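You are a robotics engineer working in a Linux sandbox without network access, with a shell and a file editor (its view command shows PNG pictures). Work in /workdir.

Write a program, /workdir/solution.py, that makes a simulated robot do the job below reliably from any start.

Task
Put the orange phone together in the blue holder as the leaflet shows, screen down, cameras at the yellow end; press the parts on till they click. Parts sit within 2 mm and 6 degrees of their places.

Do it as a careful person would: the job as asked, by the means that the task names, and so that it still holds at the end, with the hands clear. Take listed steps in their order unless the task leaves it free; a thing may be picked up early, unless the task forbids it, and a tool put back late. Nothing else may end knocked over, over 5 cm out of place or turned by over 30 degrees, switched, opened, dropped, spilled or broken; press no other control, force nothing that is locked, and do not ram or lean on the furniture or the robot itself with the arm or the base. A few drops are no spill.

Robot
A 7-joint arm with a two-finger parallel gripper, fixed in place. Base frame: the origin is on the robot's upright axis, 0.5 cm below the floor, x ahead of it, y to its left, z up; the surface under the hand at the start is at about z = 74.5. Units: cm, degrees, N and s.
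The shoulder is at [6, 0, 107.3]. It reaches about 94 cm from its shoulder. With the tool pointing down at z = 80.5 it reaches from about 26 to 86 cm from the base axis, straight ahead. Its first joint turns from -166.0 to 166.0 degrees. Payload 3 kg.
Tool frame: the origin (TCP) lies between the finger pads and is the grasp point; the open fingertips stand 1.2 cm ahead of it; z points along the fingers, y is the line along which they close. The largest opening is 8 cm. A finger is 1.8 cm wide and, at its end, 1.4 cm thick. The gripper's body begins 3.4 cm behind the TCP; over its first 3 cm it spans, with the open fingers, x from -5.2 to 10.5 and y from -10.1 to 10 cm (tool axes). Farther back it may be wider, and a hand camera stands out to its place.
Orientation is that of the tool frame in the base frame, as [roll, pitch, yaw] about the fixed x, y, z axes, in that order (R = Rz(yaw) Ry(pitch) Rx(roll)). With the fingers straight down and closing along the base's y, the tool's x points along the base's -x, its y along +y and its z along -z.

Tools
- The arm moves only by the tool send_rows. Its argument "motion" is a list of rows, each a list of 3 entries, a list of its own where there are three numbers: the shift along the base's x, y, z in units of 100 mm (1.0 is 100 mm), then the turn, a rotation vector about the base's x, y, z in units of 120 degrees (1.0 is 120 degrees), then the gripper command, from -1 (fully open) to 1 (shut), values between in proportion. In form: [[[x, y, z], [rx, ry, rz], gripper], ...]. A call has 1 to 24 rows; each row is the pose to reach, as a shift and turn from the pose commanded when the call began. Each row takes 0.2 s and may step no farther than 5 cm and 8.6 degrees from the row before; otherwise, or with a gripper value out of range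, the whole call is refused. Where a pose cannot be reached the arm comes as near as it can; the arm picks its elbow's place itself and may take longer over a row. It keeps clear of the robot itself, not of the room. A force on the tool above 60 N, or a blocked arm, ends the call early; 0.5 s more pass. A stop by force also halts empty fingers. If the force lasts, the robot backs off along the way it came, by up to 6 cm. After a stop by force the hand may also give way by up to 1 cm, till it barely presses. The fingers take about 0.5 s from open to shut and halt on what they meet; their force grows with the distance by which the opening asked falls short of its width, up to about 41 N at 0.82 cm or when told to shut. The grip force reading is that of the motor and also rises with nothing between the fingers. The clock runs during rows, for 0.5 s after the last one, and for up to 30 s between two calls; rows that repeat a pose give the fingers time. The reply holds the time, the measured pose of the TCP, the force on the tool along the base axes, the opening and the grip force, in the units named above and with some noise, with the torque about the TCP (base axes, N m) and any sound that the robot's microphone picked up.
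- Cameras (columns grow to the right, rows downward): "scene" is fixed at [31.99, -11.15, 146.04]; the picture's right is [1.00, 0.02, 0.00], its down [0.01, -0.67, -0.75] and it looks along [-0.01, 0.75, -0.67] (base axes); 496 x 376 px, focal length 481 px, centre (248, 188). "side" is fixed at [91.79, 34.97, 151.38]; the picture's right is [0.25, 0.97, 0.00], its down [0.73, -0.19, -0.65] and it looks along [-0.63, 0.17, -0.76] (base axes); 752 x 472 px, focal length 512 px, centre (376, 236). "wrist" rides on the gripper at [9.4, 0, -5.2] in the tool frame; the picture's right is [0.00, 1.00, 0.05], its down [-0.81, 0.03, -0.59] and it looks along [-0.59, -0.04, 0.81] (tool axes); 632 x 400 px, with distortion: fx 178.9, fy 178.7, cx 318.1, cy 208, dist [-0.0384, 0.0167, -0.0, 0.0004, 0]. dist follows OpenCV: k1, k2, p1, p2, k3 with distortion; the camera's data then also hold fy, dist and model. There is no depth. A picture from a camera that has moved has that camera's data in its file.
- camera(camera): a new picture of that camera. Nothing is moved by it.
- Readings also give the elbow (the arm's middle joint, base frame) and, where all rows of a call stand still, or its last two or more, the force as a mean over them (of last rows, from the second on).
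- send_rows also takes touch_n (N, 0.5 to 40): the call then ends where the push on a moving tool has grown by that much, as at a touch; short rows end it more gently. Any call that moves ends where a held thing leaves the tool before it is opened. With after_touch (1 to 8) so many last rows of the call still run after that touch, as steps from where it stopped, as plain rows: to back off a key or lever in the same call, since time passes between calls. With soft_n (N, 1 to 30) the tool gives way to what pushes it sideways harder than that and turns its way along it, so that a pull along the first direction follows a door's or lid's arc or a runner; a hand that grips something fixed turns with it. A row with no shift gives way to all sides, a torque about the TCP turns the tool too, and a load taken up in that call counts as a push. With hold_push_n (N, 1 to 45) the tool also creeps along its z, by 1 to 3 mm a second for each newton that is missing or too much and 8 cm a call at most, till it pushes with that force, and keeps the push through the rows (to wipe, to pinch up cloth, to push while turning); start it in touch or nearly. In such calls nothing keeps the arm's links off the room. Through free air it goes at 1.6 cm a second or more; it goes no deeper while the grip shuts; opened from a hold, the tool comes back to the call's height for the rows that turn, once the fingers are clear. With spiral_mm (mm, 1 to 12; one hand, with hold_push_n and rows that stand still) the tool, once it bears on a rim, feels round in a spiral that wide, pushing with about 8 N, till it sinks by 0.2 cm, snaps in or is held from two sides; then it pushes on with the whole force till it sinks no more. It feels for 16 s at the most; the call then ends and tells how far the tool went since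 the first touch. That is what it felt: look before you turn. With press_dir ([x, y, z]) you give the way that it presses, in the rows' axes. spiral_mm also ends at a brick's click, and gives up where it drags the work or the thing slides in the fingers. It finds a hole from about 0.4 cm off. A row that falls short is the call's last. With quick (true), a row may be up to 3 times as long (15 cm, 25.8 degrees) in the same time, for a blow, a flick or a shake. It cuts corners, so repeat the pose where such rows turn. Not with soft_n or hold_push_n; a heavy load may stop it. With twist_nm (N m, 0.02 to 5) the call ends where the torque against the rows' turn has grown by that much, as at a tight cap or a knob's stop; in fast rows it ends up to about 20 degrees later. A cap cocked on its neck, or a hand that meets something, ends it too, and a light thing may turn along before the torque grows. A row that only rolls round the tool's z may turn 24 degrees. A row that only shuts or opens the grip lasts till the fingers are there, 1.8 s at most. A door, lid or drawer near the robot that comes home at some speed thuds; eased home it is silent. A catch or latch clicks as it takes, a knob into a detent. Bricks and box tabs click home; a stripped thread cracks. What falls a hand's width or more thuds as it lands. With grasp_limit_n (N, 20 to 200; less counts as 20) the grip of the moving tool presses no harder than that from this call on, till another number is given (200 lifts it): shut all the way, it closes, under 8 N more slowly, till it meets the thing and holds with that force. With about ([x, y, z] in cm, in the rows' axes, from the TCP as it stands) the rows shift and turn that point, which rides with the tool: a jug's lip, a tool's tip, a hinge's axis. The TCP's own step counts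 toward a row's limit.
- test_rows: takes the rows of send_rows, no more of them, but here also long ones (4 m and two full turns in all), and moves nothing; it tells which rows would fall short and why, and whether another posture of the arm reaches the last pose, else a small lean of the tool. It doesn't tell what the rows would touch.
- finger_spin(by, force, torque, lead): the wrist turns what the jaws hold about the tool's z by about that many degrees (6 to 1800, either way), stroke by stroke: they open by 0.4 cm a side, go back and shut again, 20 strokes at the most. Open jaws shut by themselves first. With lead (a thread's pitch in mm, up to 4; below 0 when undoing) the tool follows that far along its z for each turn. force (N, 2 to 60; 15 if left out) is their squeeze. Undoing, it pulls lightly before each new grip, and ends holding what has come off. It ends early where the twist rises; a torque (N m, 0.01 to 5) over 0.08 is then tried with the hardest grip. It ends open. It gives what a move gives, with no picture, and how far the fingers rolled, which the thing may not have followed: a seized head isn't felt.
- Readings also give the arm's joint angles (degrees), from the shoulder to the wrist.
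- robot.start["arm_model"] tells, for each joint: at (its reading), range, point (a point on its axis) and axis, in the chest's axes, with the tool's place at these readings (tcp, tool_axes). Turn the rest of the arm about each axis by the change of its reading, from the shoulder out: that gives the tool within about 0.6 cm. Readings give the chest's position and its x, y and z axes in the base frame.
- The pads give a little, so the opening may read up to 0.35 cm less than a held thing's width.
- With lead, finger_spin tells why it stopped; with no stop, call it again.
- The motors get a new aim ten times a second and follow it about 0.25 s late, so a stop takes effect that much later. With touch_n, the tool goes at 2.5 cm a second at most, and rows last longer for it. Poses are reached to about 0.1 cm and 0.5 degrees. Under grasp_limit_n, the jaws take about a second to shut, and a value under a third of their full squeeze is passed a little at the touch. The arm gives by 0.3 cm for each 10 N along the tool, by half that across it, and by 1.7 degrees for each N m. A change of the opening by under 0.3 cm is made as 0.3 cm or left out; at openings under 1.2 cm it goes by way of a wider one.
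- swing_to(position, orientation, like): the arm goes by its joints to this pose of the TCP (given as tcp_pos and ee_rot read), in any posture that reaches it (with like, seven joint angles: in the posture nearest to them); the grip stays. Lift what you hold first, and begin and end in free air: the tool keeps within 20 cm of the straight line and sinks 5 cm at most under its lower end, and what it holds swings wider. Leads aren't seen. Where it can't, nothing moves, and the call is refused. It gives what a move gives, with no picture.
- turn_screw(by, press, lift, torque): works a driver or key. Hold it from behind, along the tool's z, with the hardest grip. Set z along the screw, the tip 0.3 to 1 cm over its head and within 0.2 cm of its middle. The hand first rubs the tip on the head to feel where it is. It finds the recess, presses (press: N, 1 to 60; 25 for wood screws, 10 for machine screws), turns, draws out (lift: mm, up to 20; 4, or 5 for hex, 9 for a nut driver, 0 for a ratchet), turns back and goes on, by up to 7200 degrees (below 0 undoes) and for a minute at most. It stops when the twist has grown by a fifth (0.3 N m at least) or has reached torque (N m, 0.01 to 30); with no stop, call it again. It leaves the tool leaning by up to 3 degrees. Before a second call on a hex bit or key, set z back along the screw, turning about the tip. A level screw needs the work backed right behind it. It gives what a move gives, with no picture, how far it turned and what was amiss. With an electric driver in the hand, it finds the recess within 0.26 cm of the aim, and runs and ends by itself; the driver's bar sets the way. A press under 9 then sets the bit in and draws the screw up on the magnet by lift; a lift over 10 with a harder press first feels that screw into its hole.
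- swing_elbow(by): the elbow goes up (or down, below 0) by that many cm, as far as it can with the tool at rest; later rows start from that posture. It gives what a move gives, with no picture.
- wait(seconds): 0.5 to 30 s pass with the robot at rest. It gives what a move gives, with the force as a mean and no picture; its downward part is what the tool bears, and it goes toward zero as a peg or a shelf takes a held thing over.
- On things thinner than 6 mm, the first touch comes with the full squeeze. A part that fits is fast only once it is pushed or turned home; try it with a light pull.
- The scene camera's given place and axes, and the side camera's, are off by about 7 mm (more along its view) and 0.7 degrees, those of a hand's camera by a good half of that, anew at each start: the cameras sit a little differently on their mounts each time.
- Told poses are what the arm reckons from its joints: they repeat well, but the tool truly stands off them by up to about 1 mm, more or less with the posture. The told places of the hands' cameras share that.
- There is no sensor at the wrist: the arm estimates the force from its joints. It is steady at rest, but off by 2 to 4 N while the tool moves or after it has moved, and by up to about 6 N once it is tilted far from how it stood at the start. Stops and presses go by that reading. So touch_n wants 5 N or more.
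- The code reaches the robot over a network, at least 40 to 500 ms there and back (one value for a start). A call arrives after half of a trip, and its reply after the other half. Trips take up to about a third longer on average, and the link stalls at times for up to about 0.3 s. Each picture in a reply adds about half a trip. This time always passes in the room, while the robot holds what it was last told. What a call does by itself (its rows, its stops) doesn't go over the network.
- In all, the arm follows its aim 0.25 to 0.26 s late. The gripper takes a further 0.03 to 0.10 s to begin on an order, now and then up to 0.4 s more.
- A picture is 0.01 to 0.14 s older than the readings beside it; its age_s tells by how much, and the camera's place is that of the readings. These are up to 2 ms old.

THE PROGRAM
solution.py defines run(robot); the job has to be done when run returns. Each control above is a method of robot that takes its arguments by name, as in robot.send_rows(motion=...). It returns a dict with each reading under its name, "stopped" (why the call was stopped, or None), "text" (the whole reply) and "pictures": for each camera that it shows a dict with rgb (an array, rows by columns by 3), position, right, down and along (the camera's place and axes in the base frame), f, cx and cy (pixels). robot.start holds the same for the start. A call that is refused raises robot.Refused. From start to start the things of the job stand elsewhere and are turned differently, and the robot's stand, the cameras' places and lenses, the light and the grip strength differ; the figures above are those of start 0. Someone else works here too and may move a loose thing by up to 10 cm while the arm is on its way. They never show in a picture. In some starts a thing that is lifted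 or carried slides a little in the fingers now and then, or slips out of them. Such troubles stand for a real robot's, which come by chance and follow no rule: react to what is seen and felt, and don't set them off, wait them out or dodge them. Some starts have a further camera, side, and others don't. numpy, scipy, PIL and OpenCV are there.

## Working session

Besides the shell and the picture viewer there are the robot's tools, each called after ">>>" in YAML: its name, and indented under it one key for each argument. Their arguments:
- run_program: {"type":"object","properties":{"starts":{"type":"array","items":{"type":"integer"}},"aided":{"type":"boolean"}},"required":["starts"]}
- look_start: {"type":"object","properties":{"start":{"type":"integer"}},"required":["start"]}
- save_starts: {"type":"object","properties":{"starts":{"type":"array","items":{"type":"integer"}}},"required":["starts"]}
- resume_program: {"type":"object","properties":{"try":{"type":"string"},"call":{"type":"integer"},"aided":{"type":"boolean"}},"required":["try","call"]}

Start 0 reads:
t: 0.0
tcp_pos: [30.44, 43.7, 100.3]
ee_rot: [-180.0, 0.0, -180.0]
contact_force: [0.0, 0.0, 0.0]
moment: [0.0, 0.0, 0.0]
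opening: 8.02
grasp_force: 0.1
joint angles: [60.7, -3.1, 0.1, 133.0, 0.0, 50.1, 60.8]
elbow: [9.2, 5.7, 139.31]
chest position: [-0.0, -0.01, 107.29]
chest axes: [[1.0, -0.0002, 0.0], [0.0002, 1.0, 0.0], [0.0, 0.0, 1.0]]
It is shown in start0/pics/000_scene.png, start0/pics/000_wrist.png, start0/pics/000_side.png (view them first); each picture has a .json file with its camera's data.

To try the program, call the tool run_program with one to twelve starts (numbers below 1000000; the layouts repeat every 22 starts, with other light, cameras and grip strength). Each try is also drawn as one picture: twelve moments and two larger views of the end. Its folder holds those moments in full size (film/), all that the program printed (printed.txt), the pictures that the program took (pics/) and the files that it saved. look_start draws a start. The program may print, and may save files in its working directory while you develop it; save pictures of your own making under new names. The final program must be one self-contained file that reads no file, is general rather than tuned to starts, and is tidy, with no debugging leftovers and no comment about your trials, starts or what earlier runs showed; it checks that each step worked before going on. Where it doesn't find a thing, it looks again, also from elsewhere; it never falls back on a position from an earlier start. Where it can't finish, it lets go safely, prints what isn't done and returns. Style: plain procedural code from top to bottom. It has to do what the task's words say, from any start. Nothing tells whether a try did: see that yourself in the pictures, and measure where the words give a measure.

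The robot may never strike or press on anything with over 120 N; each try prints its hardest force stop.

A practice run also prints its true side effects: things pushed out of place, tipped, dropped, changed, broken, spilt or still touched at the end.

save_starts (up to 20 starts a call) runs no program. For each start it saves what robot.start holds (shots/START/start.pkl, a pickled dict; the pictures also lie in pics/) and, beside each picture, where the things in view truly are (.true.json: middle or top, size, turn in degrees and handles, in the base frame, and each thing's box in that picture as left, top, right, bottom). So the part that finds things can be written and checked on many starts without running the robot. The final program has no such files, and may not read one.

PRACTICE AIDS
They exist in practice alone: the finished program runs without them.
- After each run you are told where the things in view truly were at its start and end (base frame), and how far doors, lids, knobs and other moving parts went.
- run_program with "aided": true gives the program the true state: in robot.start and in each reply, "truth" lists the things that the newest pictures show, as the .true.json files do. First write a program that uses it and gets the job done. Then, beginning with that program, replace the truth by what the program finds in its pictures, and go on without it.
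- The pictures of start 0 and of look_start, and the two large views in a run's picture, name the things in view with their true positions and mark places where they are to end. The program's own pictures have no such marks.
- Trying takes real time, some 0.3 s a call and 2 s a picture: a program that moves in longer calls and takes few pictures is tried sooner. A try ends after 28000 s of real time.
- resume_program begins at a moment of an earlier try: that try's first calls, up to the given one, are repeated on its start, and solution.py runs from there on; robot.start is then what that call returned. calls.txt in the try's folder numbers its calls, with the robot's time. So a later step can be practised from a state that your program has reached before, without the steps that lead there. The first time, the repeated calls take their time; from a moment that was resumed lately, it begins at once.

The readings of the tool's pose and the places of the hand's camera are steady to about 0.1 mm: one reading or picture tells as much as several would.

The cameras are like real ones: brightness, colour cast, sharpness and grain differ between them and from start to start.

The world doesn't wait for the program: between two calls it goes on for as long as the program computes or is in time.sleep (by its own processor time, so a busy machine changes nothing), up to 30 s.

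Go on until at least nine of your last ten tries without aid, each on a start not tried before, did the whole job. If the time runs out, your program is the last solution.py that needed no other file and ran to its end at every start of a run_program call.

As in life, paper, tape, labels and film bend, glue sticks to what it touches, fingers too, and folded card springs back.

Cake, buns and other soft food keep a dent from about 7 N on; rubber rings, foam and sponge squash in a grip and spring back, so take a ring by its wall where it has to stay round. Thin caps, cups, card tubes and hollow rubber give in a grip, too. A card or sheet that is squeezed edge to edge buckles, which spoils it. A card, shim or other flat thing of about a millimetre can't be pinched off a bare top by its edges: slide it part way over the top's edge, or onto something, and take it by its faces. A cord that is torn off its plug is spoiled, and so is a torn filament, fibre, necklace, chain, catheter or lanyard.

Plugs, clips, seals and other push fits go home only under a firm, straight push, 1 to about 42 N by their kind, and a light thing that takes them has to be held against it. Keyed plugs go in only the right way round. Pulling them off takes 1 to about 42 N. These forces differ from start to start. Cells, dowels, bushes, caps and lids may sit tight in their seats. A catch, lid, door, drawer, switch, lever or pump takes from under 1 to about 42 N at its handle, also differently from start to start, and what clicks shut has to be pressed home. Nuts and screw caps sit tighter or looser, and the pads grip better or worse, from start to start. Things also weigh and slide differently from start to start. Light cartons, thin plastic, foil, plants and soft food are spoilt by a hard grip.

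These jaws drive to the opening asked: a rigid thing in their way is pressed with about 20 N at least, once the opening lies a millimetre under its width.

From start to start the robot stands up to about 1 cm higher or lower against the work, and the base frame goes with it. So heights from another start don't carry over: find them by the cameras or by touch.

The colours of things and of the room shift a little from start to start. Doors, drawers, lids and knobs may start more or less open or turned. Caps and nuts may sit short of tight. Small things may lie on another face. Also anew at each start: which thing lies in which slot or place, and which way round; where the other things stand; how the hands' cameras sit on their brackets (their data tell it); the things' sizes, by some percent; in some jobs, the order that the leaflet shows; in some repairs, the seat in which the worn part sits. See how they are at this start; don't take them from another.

```bash
cd /workdir; ls -laR . | head -50; for f in start0/pics/*.json; do echo $f; cat $f; echo; done; nproc; python3 -c "import cv2, scipy, numpy; print(cv2.__version__, scipy.__version__, numpy.__version__)"
```

```text
.:
total 16
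drwxr-xr-x  4 agent agent 4096 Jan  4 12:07 .
drwxr-xr-x 22 root  root  4096 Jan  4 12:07 ..
drwxr-xr-x  2 agent agent 4096 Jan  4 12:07 pics
drwxr-xr-x  3 agent agent 4096 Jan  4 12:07 start0

./pics:
total 8
drwxr-xr-x 2 agent agent 4096 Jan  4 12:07 .
drwxr-xr-x 4 agent agent 4096 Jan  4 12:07 ..

./start0:
total 12
drwxr-xr-x 3 agent agent 4096 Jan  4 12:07 .
drwxr-xr-x 4 agent agent 4096 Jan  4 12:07 ..
drwxr-xr-x 2 agent agent 4096 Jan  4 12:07 pics

./start0/pics:
total 1216
drwxr-xr-x 2 agent agent   4096 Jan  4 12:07 .
drwxr-xr-x 3 agent agent   4096 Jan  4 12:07 ..
-rw-r--r-- 1 agent agent    193 Jan  1  1970 000_scene.json
-rw-r--r-- 1 agent agent 293383 Jan  1  1970 000_scene.png
-rw-r--r-- 1 agent agent    195 Jan  1  1970 000_side.json
-rw-r--r-- 1 agent agent 580610 Jan  1  1970 000_side.png
-rw-r--r-- 1 agent agent    274 Jan  1  1970 000_wrist.json
-rw-r--r-- 1 agent agent 344403 Jan  1  1970 000_wrist.png
start0/pics/000_scene.json
{"position": [31.99, -11.15, 146.04], "right": [0.9998, 0.02, 0.0], "down": [0.0133, -0.6653, -0.7464], "along": [-0.0149, 0.7463, -0.6655], "f": 480.9, "cx": 248.0, "cy": 188.0, "age_s": 0.13}
start0/pics/000_side.json
{"position": [91.79, 34.97, 151.38], "right": [0.2537, 0.9673, 0.0], "down": [0.7324, -0.1921, -0.6532], "along": [-0.6319, 0.1657, -0.7572], "f": 511.9, "cx": 376.0, "cy": 236.0, "age_s": 0.114}
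start0/pics/000_wrist.json
{"position": [20.96, 43.74, 105.53], "right": [-0.0004, 0.9989, -0.0476], "down": [0.8097, 0.0282, 0.5862], "along": [0.5869, -0.0383, -0.8087], "f": 178.9, "cx": 318.1, "cy": 208.0, "fy": 178.7, "dist": [-0.0384, 0.0167, -0.0, 0.0004, 0], "model": "radial", "age_s": 0.125}
2
4.12.0 1.16.1 2.3.5
```

View /workdir/start0/pics/000_scene.png

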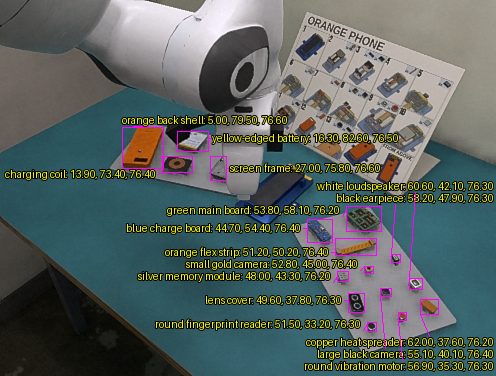

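View /workdir/start0/pics/000_wrist.png

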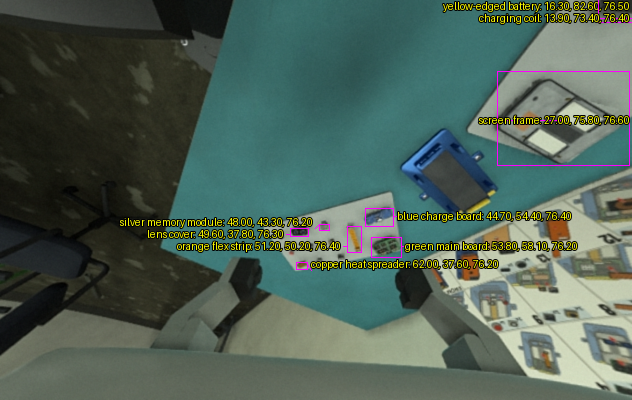

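View /workdir/start0/pics/000_side.png

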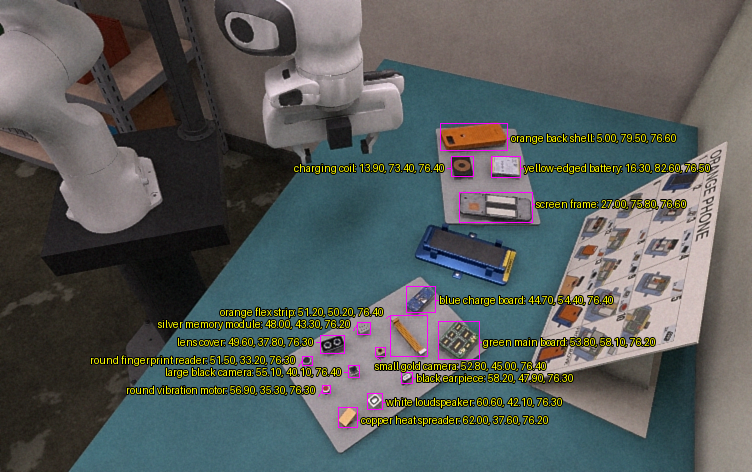

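>>> save_starts:
  starts: [0,1,2,3,4,5,6,7,8,9,10,11]

```text
shots/0: start.pkl, pics/000_scene.true.json, pics/000_wrist.true.json, pics/000_side.true.json
shots/1: start.pkl, pics/000_scene.true.json, pics/000_wrist.true.json, pics/000_side.true.json
shots/2: start.pkl, pics/000_scene.true.json, pics/000_wrist.true.json, pics/000_side.true.json
shots/3: start.pkl, pics/000_scene.true.json, pics/000_wrist.true.json, pics/000_side.true.json
shots/4: start.pkl, pics/000_scene.true.json, pics/000_wrist.true.json, pics/000_side.true.json
shots/5: start.pkl, pics/000_scene.true.json, pics/000_wrist.true.json, pics/000_side.true.json
shots/6: start.pkl, pics/000_scene.true.json, pics/000_wrist.true.json, pics/000_side.true.json
shots/7: start.pkl, pics/000_scene.true.json, pics/000_wrist.true.json, pics/000_side.true.json
shots/8: start.pkl, pics/000_scene.true.json, pics/000_wrist.true.json, pics/000_side.true.json
shots/9: start.pkl, pics/000_scene.true.json, pics/000_wrist.true.json, pics/000_side.true.json
shots/10: start.pkl, pics/000_scene.true.json, pics/000_wrist.true.json, pics/000_side.true.json
shots/11: start.pkl, pics/000_scene.true.json, pics/000_wrist.true.json, pics/000_side.true.json
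```

>>> save_starts:
  starts: [12,13,14,15,16,17,18,19,20,21,22,23]

```text
shots/12: start.pkl, pics/000_scene.true.json, pics/000_wrist.true.json, pics/000_side.true.json
shots/13: start.pkl, pics/000_scene.true.json, pics/000_wrist.true.json, pics/000_side.true.json
shots/14: start.pkl, pics/000_scene.true.json, pics/000_wrist.true.json, pics/000_side.true.json
shots/15: start.pkl, pics/000_scene.true.json, pics/000_wrist.true.json, pics/000_side.true.json
shots/16: start.pkl, pics/000_scene.true.json, pics/000_wrist.true.json, pics/000_side.true.json
shots/17: start.pkl, pics/000_scene.true.json, pics/000_wrist.true.json, pics/000_side.true.json
shots/18: start.pkl, pics/000_scene.true.json, pics/000_wrist.true.json, pics/000_side.true.json
shots/19: start.pkl, pics/000_scene.true.json, pics/000_wrist.true.json, pics/000_side.true.json
shots/20: start.pkl, pics/000_scene.true.json, pics/000_wrist.true.json, pics/000_side.true.json
shots/21: start.pkl, pics/000_scene.true.json, pics/000_wrist.true.json, pics/000_side.true.json
shots/22: start.pkl, pics/000_scene.true.json, pics/000_wrist.true.json, pics/000_side.true.json
shots/23: start.pkl, pics/000_scene.true.json, pics/000_wrist.true.json, pics/000_side.true.json
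```

```bash
cd /workdir; ls shots/0 shots/0/pics; cat shots/0/pics/000_side.true.json; python3 -c "
import pickle
s=pickle.load(open('shots/0/start.pkl','rb'))
for k,v in s.items():
    if k!='pictures': print(k, v)
for k,v in s['pictures'].items(): print(k, {a:(b if a!='rgb' else b.shape) for a,b in v.items()})
"
```

```text
shots/0:
pics
start.pkl

shots/0/pics:
000_scene.json
000_scene.png
000_scene.true.json
000_side.json
000_side.png
000_side.true.json
000_wrist.json
000_wrist.png
000_wrist.true.json
{"time_s": 0.0, "things": [{"name": "screen frame", "centre": [27.0, 75.8, 76.6], "size": [6.4, 14.4, 0.8], "yaw": 157.0, "tilt": 0, "foot_top_z": [76.2, 77.1], "box": [459, 192, 532, 222]}, {"name": "orange flex strip", "centre": [51.2, 50.2, 76.4], "size": [1.3, 8.2, 0.8], "yaw": -69.0, "tilt": 0, "foot_top_z": [76.0, 76.8], "box": [390, 315, 427, 356]}, {"name": "green main board", "centre": [53.8, 58.1, 76.2], "size": [5.7, 4.7, 0.4], "yaw": 125.0, "tilt": 0, "foot_top_z": [76.0, 76.4], "box": [438, 321, 479, 359]}, {"name": "blue charge board", "centre": [44.7, 54.4, 76.4], "size": [5.7, 2.3, 0.6], "yaw": 123.0, "tilt": 0, "foot_top_z": [76.0, 76.7], "box": [406, 286, 435, 312]}, {"name": "black earpiece", "centre": [58.2, 47.9, 76.3], "size": [1.6, 1.0, 0.5], "yaw": -71.0, "tilt": 0, "foot_top_z": [76.0, 76.5], "box": [401, 372, 412, 383]}, {"name": "silver memory module", "centre": [48.0, 43.3, 76.2], "size": [1.7, 1.5, 0.4], "yaw": 104.0, "tilt": 0, "foot_top_z": [76.0, 76.4], "box": [357, 322, 370, 334]}, {"name": "copper heat spreader", "centre": [62.0, 37.6, 76.2], "size": [2.5, 1.5, 0.3], "yaw": 129.0, "tilt": 0, "foot_top_z": [76.0, 76.4], "box": [338, 407, 357, 427]}, {"name": "large black camera", "centre": [55.1, 40.1, 76.4], "size": [1.4, 1.4, 0.6], "yaw":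 -81.0, "tilt": 0, "foot_top_z": [76.0, 76.7], "box": [348, 365, 359, 377]}, {"name": "small gold camera", "centre": [52.8, 45.0, 76.4], "size": [1.2, 1.2, 0.6], "yaw": 104.0, "tilt": 0, "foot_top_z": [76.0, 76.7], "box": [375, 347, 385, 356]}, {"name": "round vibration motor", "centre": [56.9, 35.3, 76.3], "size": [1.3, 1.3, 0.5], "yaw": -69.0, "tilt": 0, "foot_top_z": [76.0, 76.5], "box": [322, 385, 330, 393]}, {"name": "white loudspeaker", "centre": [60.6, 42.1, 76.3], "size": [1.7, 1.5, 0.6], "yaw": -63.0, "tilt": 0, "foot_top_z": [76.0, 76.6], "box": [367, 393, 382, 409]}, {"name": "yellow-edged battery", "centre": [16.3, 82.6, 76.5], "size": [5.5, 6.2, 0.6], "yaw": 158.0, "tilt": 0, "foot_top_z": [76.2, 76.8], "box": [491, 156, 520, 177]}, {"name": "charging coil", "centre": [13.9, 73.4, 76.4], "size": [5.9, 4.2, 0.5], "yaw": -13.0, "tilt": 0, "foot_top_z": [76.2, 76.7], "box": [451, 156, 473, 176]}, {"name": "orange back shell", "centre": [5.0, 79.5, 76.6], "size": [6.4, 14.4, 1.2], "yaw": 176.0, "tilt": 0, "foot_top_z": [76.0, 77.2], "box": [440, 123, 507, 150]}, {"name": "lens cover", "centre": [49.6, 37.8, 76.3], "size": [3.7, 2.1, 0.4], "yaw": 98.0, "tilt": 0, "foot_top_z": [76.0, 76.5], "box": [320, 335, 344, 353]}, {"name": "round fingerprint reader", "centre": [51.5, 33.2, 76.3], "size": [1.5, 1.5, 0.4], "yaw": -69.0, "tilt": 0, "foot_top_z": [76.0, 76.5], "box": [302, 356, 312, 365]}]}stopped None
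text t: 0.0
tcp_pos: [30.44, 43.7, 100.3]
ee_rot: [-180.0, 0.0, -180.0]
contact_force: [0.0, 0.0, 0.0]
moment: [0.0, 0.0, 0.0]
opening: 8.02
grasp_force: 0.1
joint angles: [60.7, -3.1, 0.1, 133.0, 0.0, 50.1, 60.8]
elbow: [9.2, 5.7, 139.31]
chest position: [-0.0, -0.01, 107.29]
chest axes: [[1.0, -0.0002, 0.0], [0.0002, 1.0, 0.0], [0.0, 0.0, 1.0]]
t 0.0
tcp_pos [30.44, 43.7, 100.3]
ee_rot [-180.0, 0.0, -180.0]
contact_force [0.0, 0.0, 0.0]
moment [0.0, 0.0, 0.0]
opening 8.02
grasp_force 0.1
joint angles [60.7, -3.1, 0.1, 133.0, 0.0, 50.1, 60.8]
elbow [9.2, 5.7, 139.31]
chest position [-0.0, -0.01, 107.29]
chest axes [[1.0, -0.0002, 0.0], [0.0002, 1.0, 0.0], [0.0, 0.0, 1.0]]
arm_model {'at': [60.67, -3.14, 0.12, 133.02, 0.0, 50.11, 60.77], 'range': [[-164.0, 164.0], [-99.0, 99.0], [-164.0, 164.0], [6.0, 174.0], [-164.0, 164.0], [-33.0, 179.0], [-209.0, 119.0]], 'point': [[6.0, 0.0, 0.0], [6.0, 0.0, 0.0], [5.15, -1.51, 31.55], [9.17, 5.68, 32.0], [26.13, 36.02, 13.71], [26.13, 36.02, 13.71], [30.43, 43.7, 3.02]], 'axis': [[0.0, 0.0, 1.0], [-0.8718, 0.4898, 0.0], [-0.0269, -0.0478, 0.9985], [-0.8728, 0.488, -0.0001], [0.3746, 0.6698, -0.6412], [-0.8728, 0.488, -0.0001], [0.0001, 0.0001, -1.0]], 'slides': [False, False, False, False, False, False, False], 'tcp': [30.43, 43.7, -6.98], 'tool_axes': [[-1.0, -0.0002, -0.0001], [-0.0002, 1.0, 0.0001], [0.0001, 0.0001, -1.0]]}
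scene {'position': array([ 31.99, -11.15, 146.04]), 'right': array([0.9998, 0.02  , 0.    ]), 'down': array([ 0.0133, -0.6653, -0.7464]), 'along': array([-0.0149,  0.7463, -0.6655]), 'f': 480.9, 'cx': 248.0, 'cy': 188.0, 'age_s': 0.13, 'rgb': (376, 496, 3)}
wrist {'position': array([ 20.96,  43.74, 105.53]), 'right': array([-4.000e-04,  9.989e-01, -4.760e-02]), 'down': array([0.8097, 0.0282, 0.5862]), 'along': array([ 0.5869, -0.0383, -0.8087]), 'f': 178.9, 'cx': 318.1, 'cy': 208.0, 'fy': 178.7, 'dist': array([-0.0384,  0.0167, -0.    ,  0.0004,  0.    ]), 'model': 'radial', 'age_s': 0.125, 'rgb': (400, 632, 3)}
side {'position': array([ 91.79,  34.97, 151.38]), 'right': array([0.2537, 0.9673, 0.    ]), 'down': array([ 0.7324, -0.1921, -0.6532]), 'along': array([-0.6319,  0.1657, -0.7572]), 'f': 511.9, 'cx': 376.0, 'cy': 236.0, 'age_s': 0.114, 'rgb': (472, 752, 3)}
```

```bash
cd /workdir; mkdir -p v; cat > mont.py <<'E'
import cv2, numpy as np, sys
def mont(ims, cols, out, scale=1.0, labels=None):
    ims=[cv2.imread(i) if isinstance(i,str) else i for i in ims]
    h=max(i.shape[0] for i in ims); w=max(i.shape[1] for i in ims)
    rows=(len(ims)+cols-1)//cols
    M=np.zeros((rows*h,cols*w,3),np.uint8)
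    for k,i in enumerate(ims):
        if i.ndim==2: i=cv2.cvtColor(i,cv2.COLOR_GRAY2BGR)
        r,c=divmod(k,cols); M[r*h:r*h+i.shape[0],c*w:c*w+i.shape[1]]=i
    if scale!=1: M=cv2.resize(M,None,fx=scale,fy=scale,interpolation=cv2.INTER_CUBIC if scale>1 else cv2.INTER_AREA)
    if labels:
        for k,l in enumerate(labels):
            r,c=divmod(k,cols); cv2.putText(M,str(l),(int(c*w*scale)+3,int(r*h*scale)+14),0,0.45,(0,255,255),1)
    cv2.imwrite(out,M)
E
python3 -c "
from mont import *
mont([f'shots/{i}/pics/000_scene.png' for i in range(12)],4,'v/a.png',labels=range(12))
mont([f'shots/{i}/pics/000_wrist.png' for i in range(12)],3,'v/b.png',labels=range(12))
import pickle
for i in range(24):
    s=pickle.load(open(f'shots/{i}/start.pkl','rb')); print(i,s['tcp_pos'],s['ee_rot'],s['joint angles'],list(s['pictures']), s['pictures']['wrist']['f'], s['pictures']['wrist']['rgb'].shape,s['pictures']['scene']['rgb'].shape, s['pictures']['scene']['position'])
"
```

```text
0 [30.44, 43.7, 100.3] [-180.0, 0.0, -180.0] [60.7, -3.1, 0.1, 133.0, 0.0, 50.1, 60.8] ['scene', 'wrist', 'side'] 178.9 (400, 632, 3) (376, 496, 3) [ 31.99 -11.15 146.04]
1 [48.63, -6.45, 100.64] [179.9, 0.0, -180.0] [-0.8, -15.2, -7.7, 145.5, -2.6, 49.6, -6.6] ['scene', 'wrist', 'side'] 183.5 (400, 632, 3) (376, 496, 3) [ 14.06  87.32 140.88]
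2 [46.01, -2.89, 106.18] [-180.0, 0.0, -179.8] [-3.4, -25.1, -0.7, 145.8, -0.3, 59.3, -4.1] ['scene', 'wrist', 'side'] 148.7 (400, 632, 3) (376, 496, 3) [ 71.12  29.77 182.83]
3 [44.36, 32.52, 108.0] [180.0, 0.0, 180.0] [40.3, -8.0, 0.0, 126.4, 0.0, 61.6, 40.3] ['scene', 'wrist', 'side'] 178.5 (400, 632, 3) (376, 496, 3) [ 85.97 -18.99 120.34]
4 [47.39, 10.54, 100.91] [180.0, 0.1, -179.9] [13.6, -16.1, 0.7, 146.1, 0.2, 50.0, 14.1] ['scene', 'wrist', 'side'] 192.7 (400, 632, 3) (376, 496, 3) [ 20.11  73.42 139.1 ]
5 [41.96, -9.52, 106.06] [179.9, -0.1, 179.8] [-13.8, -30.6, -1.0, 150.4, -0.5, 60.3, -14.2] ['scene', 'wrist', 'side'] 159.4 (400, 632, 3) (376, 496, 3) [ 72.87 -84.67 104.93]
6 [43.26, 9.25, 102.11] [180.0, 0.0, 180.0] [12.8, -25.2, 1.1, 152.3, 0.6, 52.9, 13.5] ['scene', 'wrist', 'side'] 216.9 (400, 632, 3) (376, 496, 3) [ 58.4  -12.06 151.41]
7 [1.8, 40.24, 103.51] [-180.0, -0.1, 179.8] [58.7, -27.6, 36.0, 147.1, 19.0, 57.3, 81.1] ['scene', 'wrist', 'side'] 158.8 (400, 632, 3) (376, 496, 3) [ 70.47   4.02 161.13]
8 [13.97, 35.94, 108.6] [-180.0, 0.0, -180.0] [76.2, -32.9, 1.2, 148.3, 0.7, 64.5, 76.9] ['scene', 'wrist', 'side'] 198.3 (400, 632, 3) (376, 496, 3) [ 59.84 -23.87 127.98]
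9 [42.45, 23.52, 98.54] [180.0, 0.0, 180.0] [32.3, -12.5, 0.5, 146.4, 0.1, 46.1, 32.7] ['scene', 'wrist', 'side'] 182.4 (400, 632, 3) (376, 496, 3) [ 63.9    4.91 146.24]
10 [44.89, 14.59, 98.37] [-180.0, -0.1, 180.0] [19.9, -15.5, 0.7, 149.7, 0.3, 45.9, 20.3] ['scene', 'wrist', 'side'] 179.8 (400, 632, 3) (376, 496, 3) [ 68.65 -21.27 144.57]
11 [46.78, 17.34, 100.91] [-180.0, 0.1, -179.9] [22.8, -13.3, 0.2, 143.3, 0.0, 50.0, 22.9] ['scene', 'wrist', 'side'] 194.8 (400, 632, 3) (376, 496, 3) [ -1.91  78.12 154.64]
12 [8.83, 37.64, 97.82] [180.0, 0.0, 180.0] [74.7, -22.3, 11.5, 156.6, 6.1, 45.5, 81.2] ['scene', 'wrist', 'side'] 150.9 (400, 632, 3) (376, 496, 3) [ 58.22 -16.8  125.13]
13 [12.82, 46.35, 106.6] [-180.0, 0.0, -179.9] [76.0, -13.2, 5.4, 134.1, 1.4, 59.1, 80.4] ['scene', 'wrist', 'side'] 208.5 (400, 632, 3) (376, 496, 3) [ 32.41  -5.4  151.99]
14 [37.41, 41.66, 101.03] [180.0, 0.0, 180.0] [52.5, -0.3, 0.5, 128.4, 0.0, 51.9, 53.0] ['scene', 'wrist', 'side'] 207.4 (400, 632, 3) (376, 496, 3) [ 25.95  52.34 176.86]
15 [40.34, 38.81, 100.48] [180.0, 0.0, 180.0] [48.2, -0.4, 0.3, 129.5, 0.0, 51.0, 48.5] ['scene', 'wrist', 'side'] 192.7 (400, 632, 3) (376, 496, 3) [101.81   9.73 105.7 ]
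16 [-3.99, 46.48, 106.5] [-179.9, 0.1, -179.9] [45.9, -20.0, 52.8, 132.2, 18.0, 61.5, 88.1] ['scene', 'wrist', 'side'] 189.2 (400, 632, 3) (376, 496, 3) [ 64.65  -9.62 143.68]
17 [37.69, -30.52, 104.92] [180.0, 0.0, -180.0] [6.2, -25.3, -47.3, 139.7, -21.3, 59.9, -27.2] ['scene', 'wrist', 'side'] 155.8 (400, 632, 3) (376, 496, 3) [ 82.47 -76.13 108.62]
18 [35.99, 32.54, 102.32] [-180.0, 0.0, -180.0] [51.6, -14.6, -4.2, 142.3, -1.3, 52.3, 48.3] ['scene', 'wrist', 'side'] 180.5 (400, 632, 3) (376, 496, 3) [ 57.96 -20.   125.86]
19 [50.04, 0.49, 101.44] [180.0, 0.0, -180.0] [1.3, -14.2, -0.7, 143.3, -0.2, 51.0, 0.8] ['scene', 'wrist', 'side'] 150.3 (400, 632, 3) (376, 496, 3) [ 95.63 -39.12 105.76]
20 [-7.64, 44.01, 102.75] [-179.9, 0.1, -180.0] [71.9, -14.2, 34.4, 138.4, 9.8, 53.9, 99.7] ['scene', 'wrist', 'side'] 179.4 (400, 632, 3) (376, 496, 3) [ 33.03  -9.17 147.72]
21 [38.05, 24.07, 105.9] [-180.0, 0.0, 179.9] [36.7, -24.9, 0.2, 146.1, 0.1, 58.8, 36.9] ['scene', 'wrist', 'side'] 204.0 (400, 632, 3) (376, 496, 3) [ 55.4  -43.3  106.58]
22 [37.9, 13.93, 101.45] [-180.0, 0.0, -180.0] [22.8, -31.9, 0.8, 158.6, 0.5, 53.3, 23.2] ['scene', 'wrist', 'side'] 230.6 (400, 632, 3) (376, 496, 3) [ 11.64  33.4  177.51]
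23 [48.26, 5.02, 98.73] [180.0, 0.0, -180.0] [6.4, -14.1, 0.3, 147.8, 0.1, 46.3, 6.7] ['scene', 'wrist', 'side'] 222.6 (400, 632, 3) (376, 496, 3) [ 30.78  -6.19 178.96]
```

View /workdir/v/a.png

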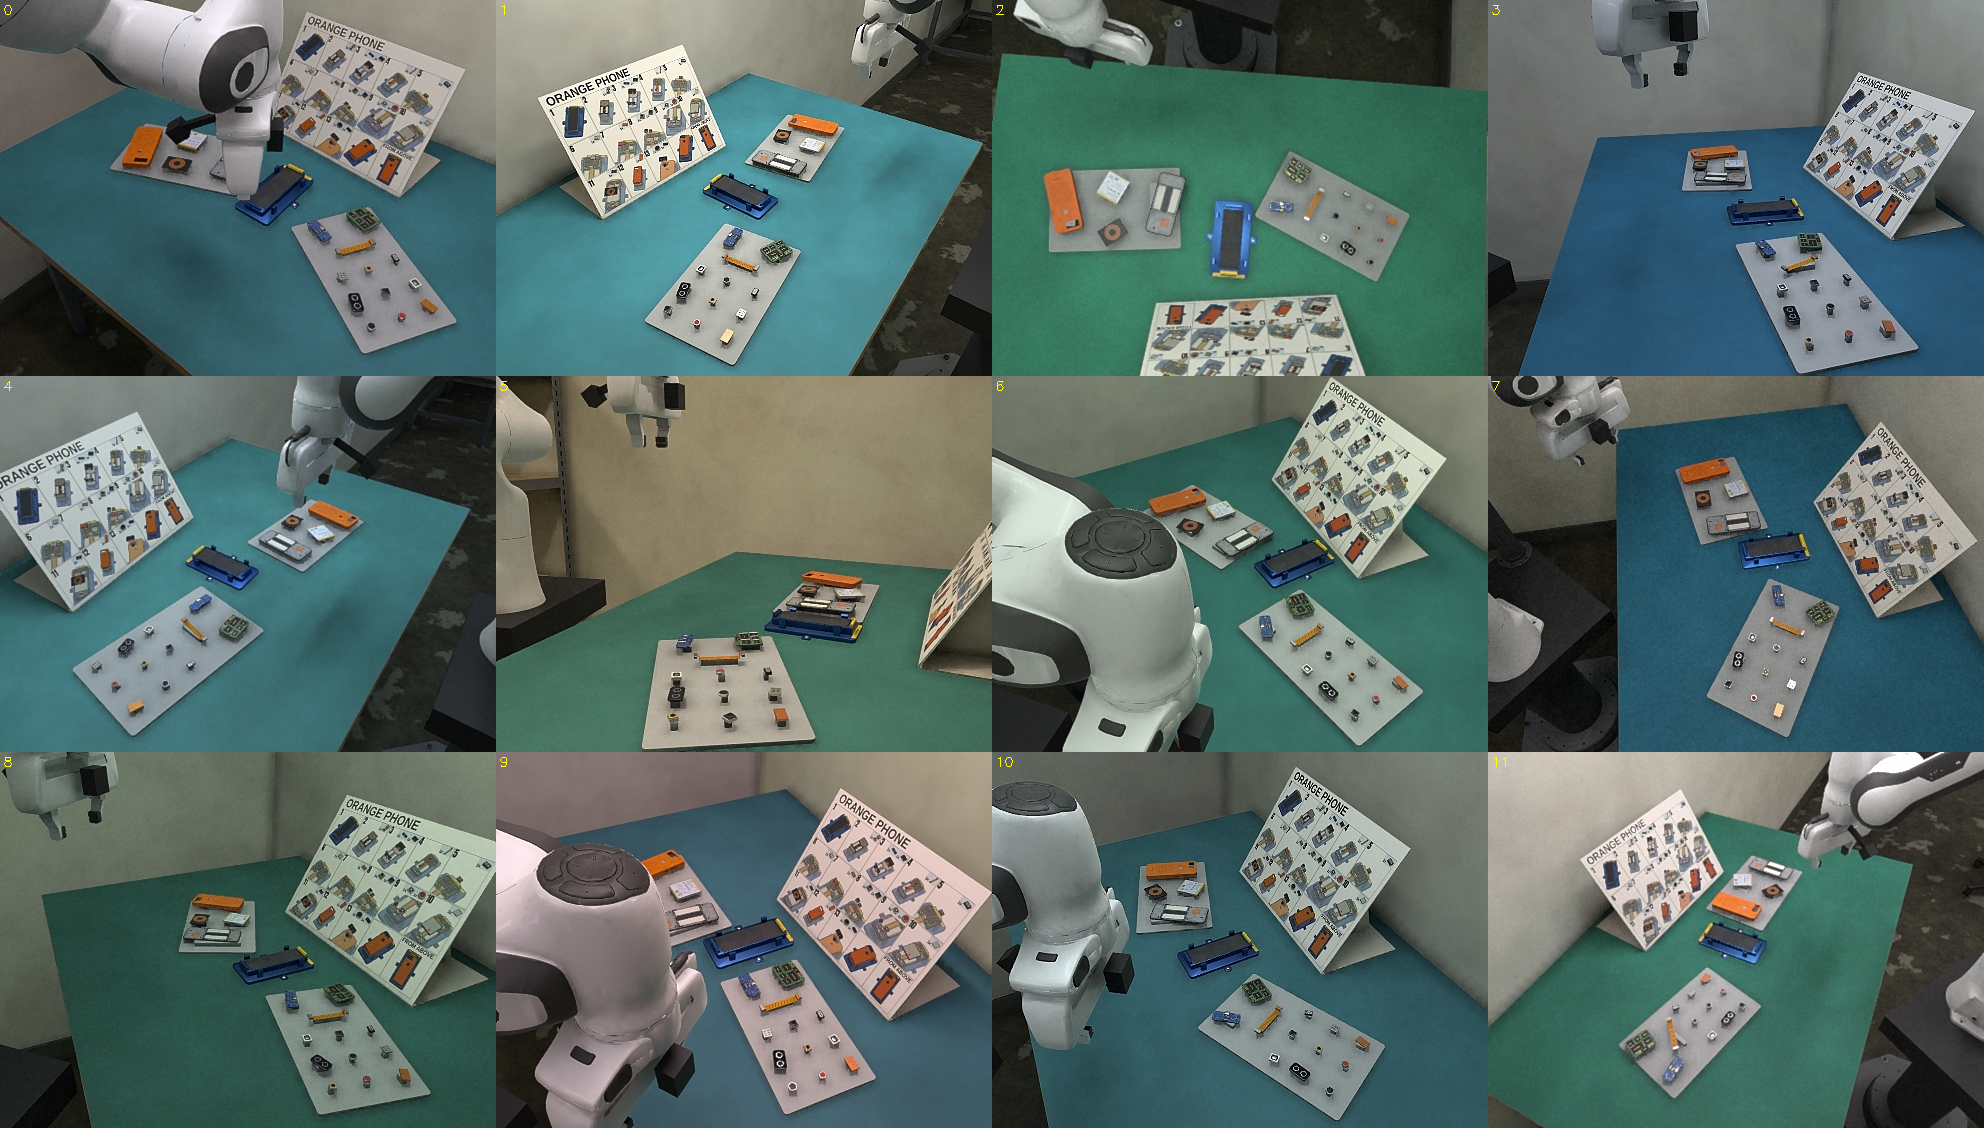

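View /workdir/v/b.png

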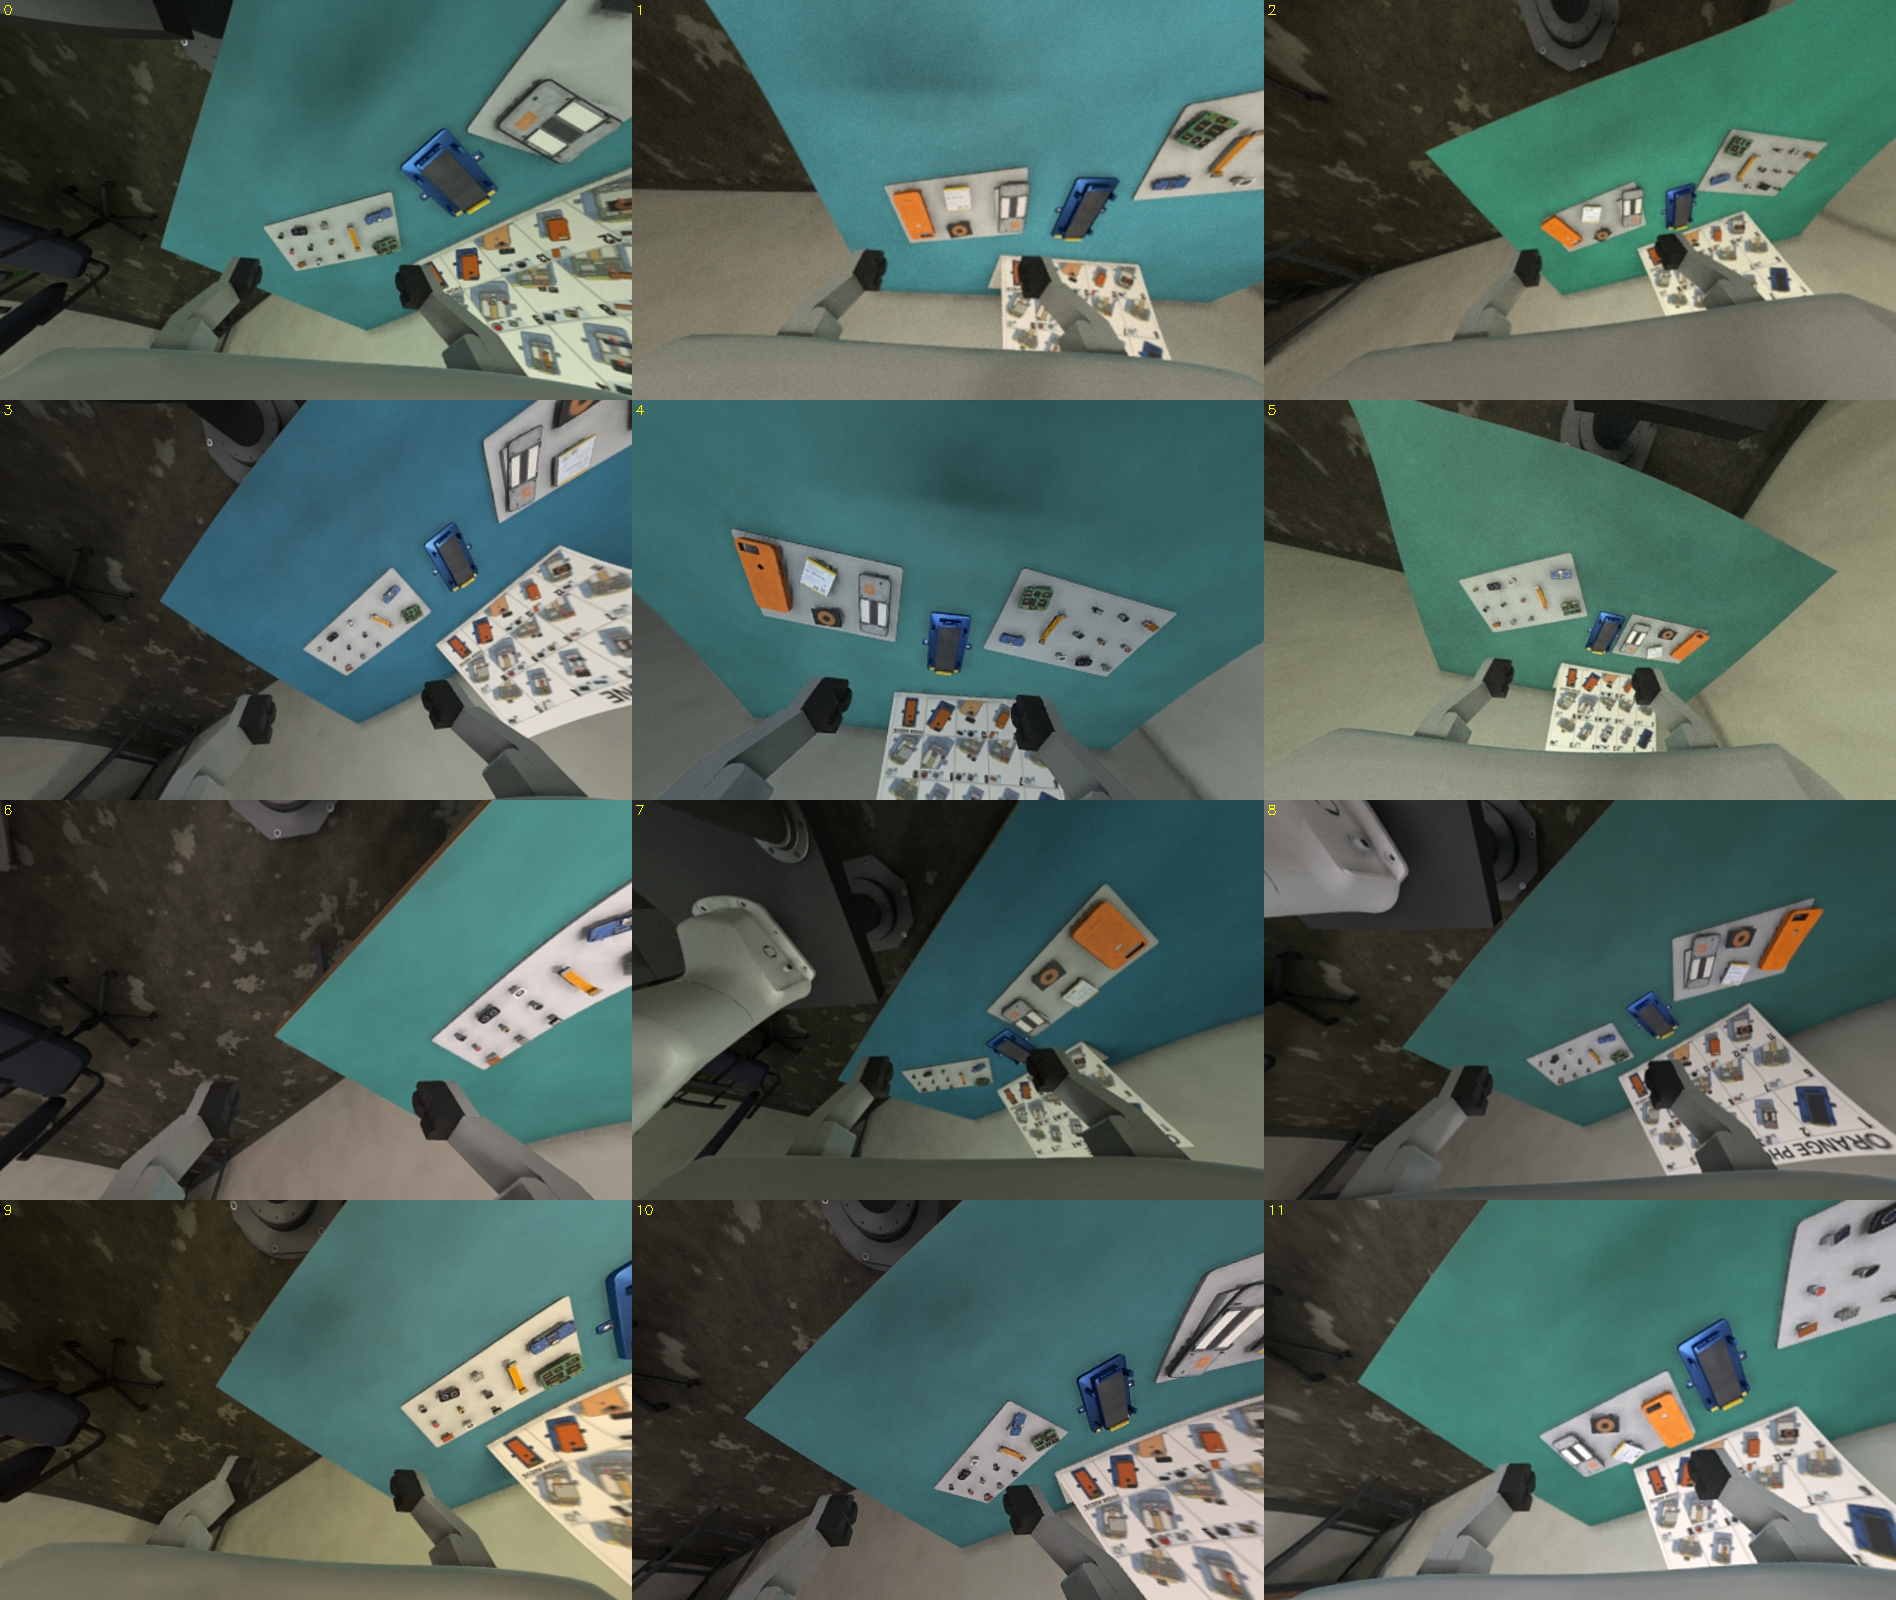

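```bash
cd /workdir; cat > tr.py <<'E'
import json,glob,numpy as np
def truth(i):
    T={}
    for f in glob.glob(f'shots/{i}/pics/*.true.json'):
        for t in json.load(open(f))['things']: T[t['name']]=t
    return T
if __name__=='__main__':
    A=[truth(i) for i in range(24)]
    names=sorted({n for T in A for n in T})
    print(names)
    for n in names:
        print(n, {tuple(T[n]['size']) for T in A if n in T}, {k for T in A if n in T for k in T[n]}-{'name','centre','size','yaw','tilt','foot_top_z','box'})
    for i,T in enumerate(A):
        r=[np.hypot(t['centre'][0]-6,t['centre'][1]) for t in T.values()]
        print(i,len(T),'r %.0f %.0f'%(min(r),max(r)),T['screen frame']['centre'],[int(T[n]['yaw']) for n in names if n in T])
E
python3 tr.py
```

```text
['black earpiece', 'blue charge board', 'charging coil', 'copper heat spreader', 'green main board', 'large black camera', 'lens cover', 'module rest', 'orange back shell', 'orange flex strip', 'round fingerprint reader', 'round vibration motor', 'screen frame', 'silver memory module', 'small gold camera', 'white loudspeaker', 'yellow-edged battery']
black earpiece {(1.6, 0.9, 0.5), (1.4, 0.8, 0.4), (1.6, 1.0, 0.5), (1.5, 0.9, 0.4), (1.5, 0.9, 0.5), (1.4, 0.9, 0.4)} set()
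blue charge board {(5.7, 2.3, 0.6), (5.2, 2.1, 0.6), (5.8, 2.3, 0.6), (5.5, 2.2, 0.6), (5.8, 2.4, 0.6), (5.4, 2.2, 0.6), (5.5, 2.3, 0.6), (5.1, 2.1, 0.5), (5.3, 2.2, 0.6), (5.1, 2.1, 0.6), (5.6, 2.3, 0.6), (5.0, 2.0, 0.5)} set()
charging coil {(5.4, 3.9, 0.4), (5.7, 4.1, 0.4), (5.2, 3.7, 0.4), (5.9, 4.3, 0.5), (5.2, 3.8, 0.4), (5.6, 4.0, 0.4), (5.1, 3.7, 0.4), (5.6, 4.1, 0.4), (5.3, 3.8, 0.4), (5.9, 4.2, 0.5)} set()
copper heat spreader {(2.3, 1.3, 0.3), (2.5, 1.5, 0.3), (2.2, 1.3, 0.3), (2.4, 1.4, 0.3), (2.3, 1.4, 0.3), (2.5, 1.4, 0.3), (2.6, 1.5, 0.3)} set()
green main board {(5.5, 4.5, 0.4), (5.4, 4.4, 0.4), (5.6, 4.5, 0.4), (5.1, 4.2, 0.3), (5.1, 4.1, 0.3), (5.6, 4.6, 0.4), (5.0, 4.1, 0.3), (5.2, 4.3, 0.4), (5.3, 4.3, 0.4), (5.7, 4.7, 0.4), (5.1, 4.2, 0.4), (5.8, 4.7, 0.4)} set()
large black camera {(1.2, 1.2, 0.6), (1.3, 1.3, 0.6), (1.4, 1.4, 0.6)} set()
lens cover {(3.6, 2.1, 0.4), (3.6, 2.0, 0.4), (3.7, 2.1, 0.4), (3.3, 1.9, 0.4), (3.5, 2.0, 0.4), (3.4, 2.0, 0.4), (3.2, 1.9, 0.4), (3.8, 2.1, 0.5), (3.4, 1.9, 0.4)} set()
module rest {(33.0, 17.1, 1.5)} set()
orange back shell {(5.7, 12.8, 1.1), (5.9, 13.4, 1.1), (6.0, 13.7, 1.2), (6.2, 14.1, 1.2), (6.2, 14.0, 1.2), (5.6, 12.8, 1.1), (5.6, 12.6, 1.1), (6.1, 13.8, 1.2), (5.7, 12.9, 1.1), (6.4, 14.5, 1.2), (5.6, 12.7, 1.1), (6.1, 13.9, 1.2), (6.4, 14.6, 1.2), (6.4, 14.4, 1.2), (5.8, 13.2, 1.1)} set()
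orange flex strip {(1.1, 7.3, 0.7), (1.2, 7.5, 0.7), (1.1, 7.2, 0.7), (1.1, 7.1, 0.7), (1.2, 7.9, 0.8), (1.2, 7.6, 0.7), (1.3, 8.2, 0.8), (1.2, 7.8, 0.8), (1.3, 8.3, 0.8), (1.2, 7.7, 0.7), (1.2, 8.0, 0.8)} set()
round fingerprint reader {(1.3, 1.3, 0.4), (1.4, 1.4, 0.4), (1.5, 1.5, 0.4)} set()
round vibration motor {(1.2, 1.2, 0.4), (1.2, 1.2, 0.5), (1.1, 1.1, 0.4), (1.3, 1.3, 0.5)} set()
screen frame {(6.2, 14.0, 0.8), (6.1, 13.8, 0.8), (5.8, 13.2, 0.8), (6.1, 13.9, 0.8), (5.7, 12.9, 0.8), (5.6, 12.6, 0.7), (5.7, 12.8, 0.8), (5.6, 12.7, 0.7), (6.4, 14.4, 0.8), (6.4, 14.5, 0.9), (5.9, 13.4, 0.8), (6.4, 14.6, 0.9), (6.0, 13.7, 0.8), (6.2, 14.1, 0.8), (5.6, 12.8, 0.8)} set()
silver memory module {(1.5, 1.3, 0.4), (1.7, 1.5, 0.4), (1.6, 1.4, 0.4), (1.7, 1.4, 0.4)} set()
small gold camera {(1.2, 1.2, 0.6), (1.0, 1.0, 0.6), (1.1, 1.1, 0.6)} set()
white loudspeaker {(1.5, 1.3, 0.5), (1.6, 1.4, 0.5), (1.7, 1.4, 0.5), (1.7, 1.5, 0.6)} set()
yellow-edged battery {(5.3, 5.9, 0.6), (5.5, 6.2, 0.6), (4.9, 5.4, 0.5), (5.2, 5.8, 0.6), (5.1, 5.7, 0.6), (5.6, 6.2, 0.6), (4.9, 5.5, 0.5), (4.8, 5.4, 0.5), (5.0, 5.6, 0.5), (5.4, 6.0, 0.6), (5.5, 6.1, 0.6)} set()
0 16 r 56 83 [27.0, 75.8, 76.6] [-71, 123, -13, 129, 125, -81, 98, 176, -69, -69, -69, 157, 104, 104, -63, 158]
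1 16 r 53 74 [64.8, 5.9, 75.2] [99, 101, -71, -81, -108, 111, 116, -79, 99, -75, 99, -82, 99, 99, 99, 98]
2 16 r 58 85 [67.1, 11.6, 76.4] [80, -74, 141, -104, 74, 80, 69, -57, 80, 64, 80, -86, 80, 80, 80, -101]
3 16 r 67 85 [30.6, 70.3, 75.3] [138, -37, 118, 118, 120, -46, -50, 136, 150, -59, -46, -66, -44, -68, 135, -59]
4 16 r 49 78 [58.6, -2.4, 75.9] [80, 82, 87, 66, 91, 65, 98, 81, -105, -100, 91, 82, -97, 80, 99, 60]
5 16 r 44 70 [68.2, 10.4, 75.1] [113, -82, 81, -72, -71, 141, 102, 68, -72, 91, 84, -99, 98, 124, -71, -73]
6 16 r 62 83 [30.4, 73.6, 76.5] [-22, -65, -6, -41, -51, 157, 145, -44, -33, -51, -52, -31, -33, -33, -33, 138]
7 16 r 51 72 [23.5, 60.3, 76.7] [85, 136, 139, 107, 70, -75, 119, -33, -78, -69, -78, 138, -78, -78, -78, -31]
8 16 r 57 83 [23.1, 64.9, 76.6] [-59, 109, -83, -77, -47, -59, -31, 93, -59, 110, 121, 101, -56, 110, -59, 87]
9 16 r 63 82 [15.0, 69.7, 75.6] [-40, 144, 146, -40, 144, -40, 122, -24, -40, 146, -11, 138, 131, -40, 145, -33]
10 16 r 62 86 [41.6, 62.6, 75.5] [-3, 178, -45, 140, -54, -29, 147, -75, -29, 136, -31, -89, -29, -29, -16, -101]
11 16 r 58 82 [76.1, 10.5, 75.8] [76, -62, 89, 115, -85, 126, 111, 119, -106, 93, -101, -63, -68, 104, -75, 146]
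12 16 r 57 84 [15.9, 76.8, 75.4] [-98, -62, 158, -90, 114, -75, 122, -178, -75, 96, -75, 157, -75, 104, 95, -177]
13 16 r 60 80 [31.8, 69.0, 75.7] [-28, -27, -40, 142, 155, -28, -44, -13, -28, 126, -31, 11, -28, -38, 146, -25]
14 16 r 59 78 [73.4, 9.9, 75.4] [-12, -26, 158, -9, -56, 145, -7, -24, -59, -24, -26, -48, 81, -24, 74, 129]
15 16 r 59 82 [25.8, 69.5, 75.2] [-6, -23, -9, 120, 120, -33, 136, 148, -33, -33, -33, -29, 171, -33, -33, -44]
16 16 r 57 73 [21.1, 69.1, 75.6] [-45, 115, -6, -15, -13, -45, 101, 8, -45, -27, 132, 174, 139, -45, 134, 24]
17 16 r 46 76 [61.0, 24.2, 75.0] [66, -119, -99, -115, 93, -115, 96, 81, -151, 61, 68, -108, -130, -115, 60, 71]
18 16 r 55 77 [15.4, 70.0, 75.9] [-37, 134, 6, 129, -36, 150, -1, -30, 122, -48, -34, -14, 108, -37, -60, -178]
19 16 r 46 75 [55.0, 52.0, 76.0] [-85, 98, -37, 90, -44, -49, 115, 158, -83, -72, -96, -18, 130, -73, -73, -39]
20 16 r 52 81 [14.2, 68.2, 76.0] [158, 165, 154, 144, 5, -34, 173, -52, -27, -32, -27, 143, 172, 151, 176, -35]
21 16 r 57 81 [40.6, 56.5, 76.4] [123, -83, -61, 97, 127, -78, -44, 109, -60, 137, -69, -43, 39, -60, -90, -85]
22 16 r 56 83 [27.0, 75.8, 76.6] [-71, 123, -13, 129, 125, -81, 98, 176, -69, -69, -69, 157, 104, 104, -63, 158]
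23 16 r 53 74 [64.8, 5.9, 75.2] [99, 101, -71, -81, -108, 111, 116, -79, 99, -75, 99, -82, 99, 99, 99, 98]
```

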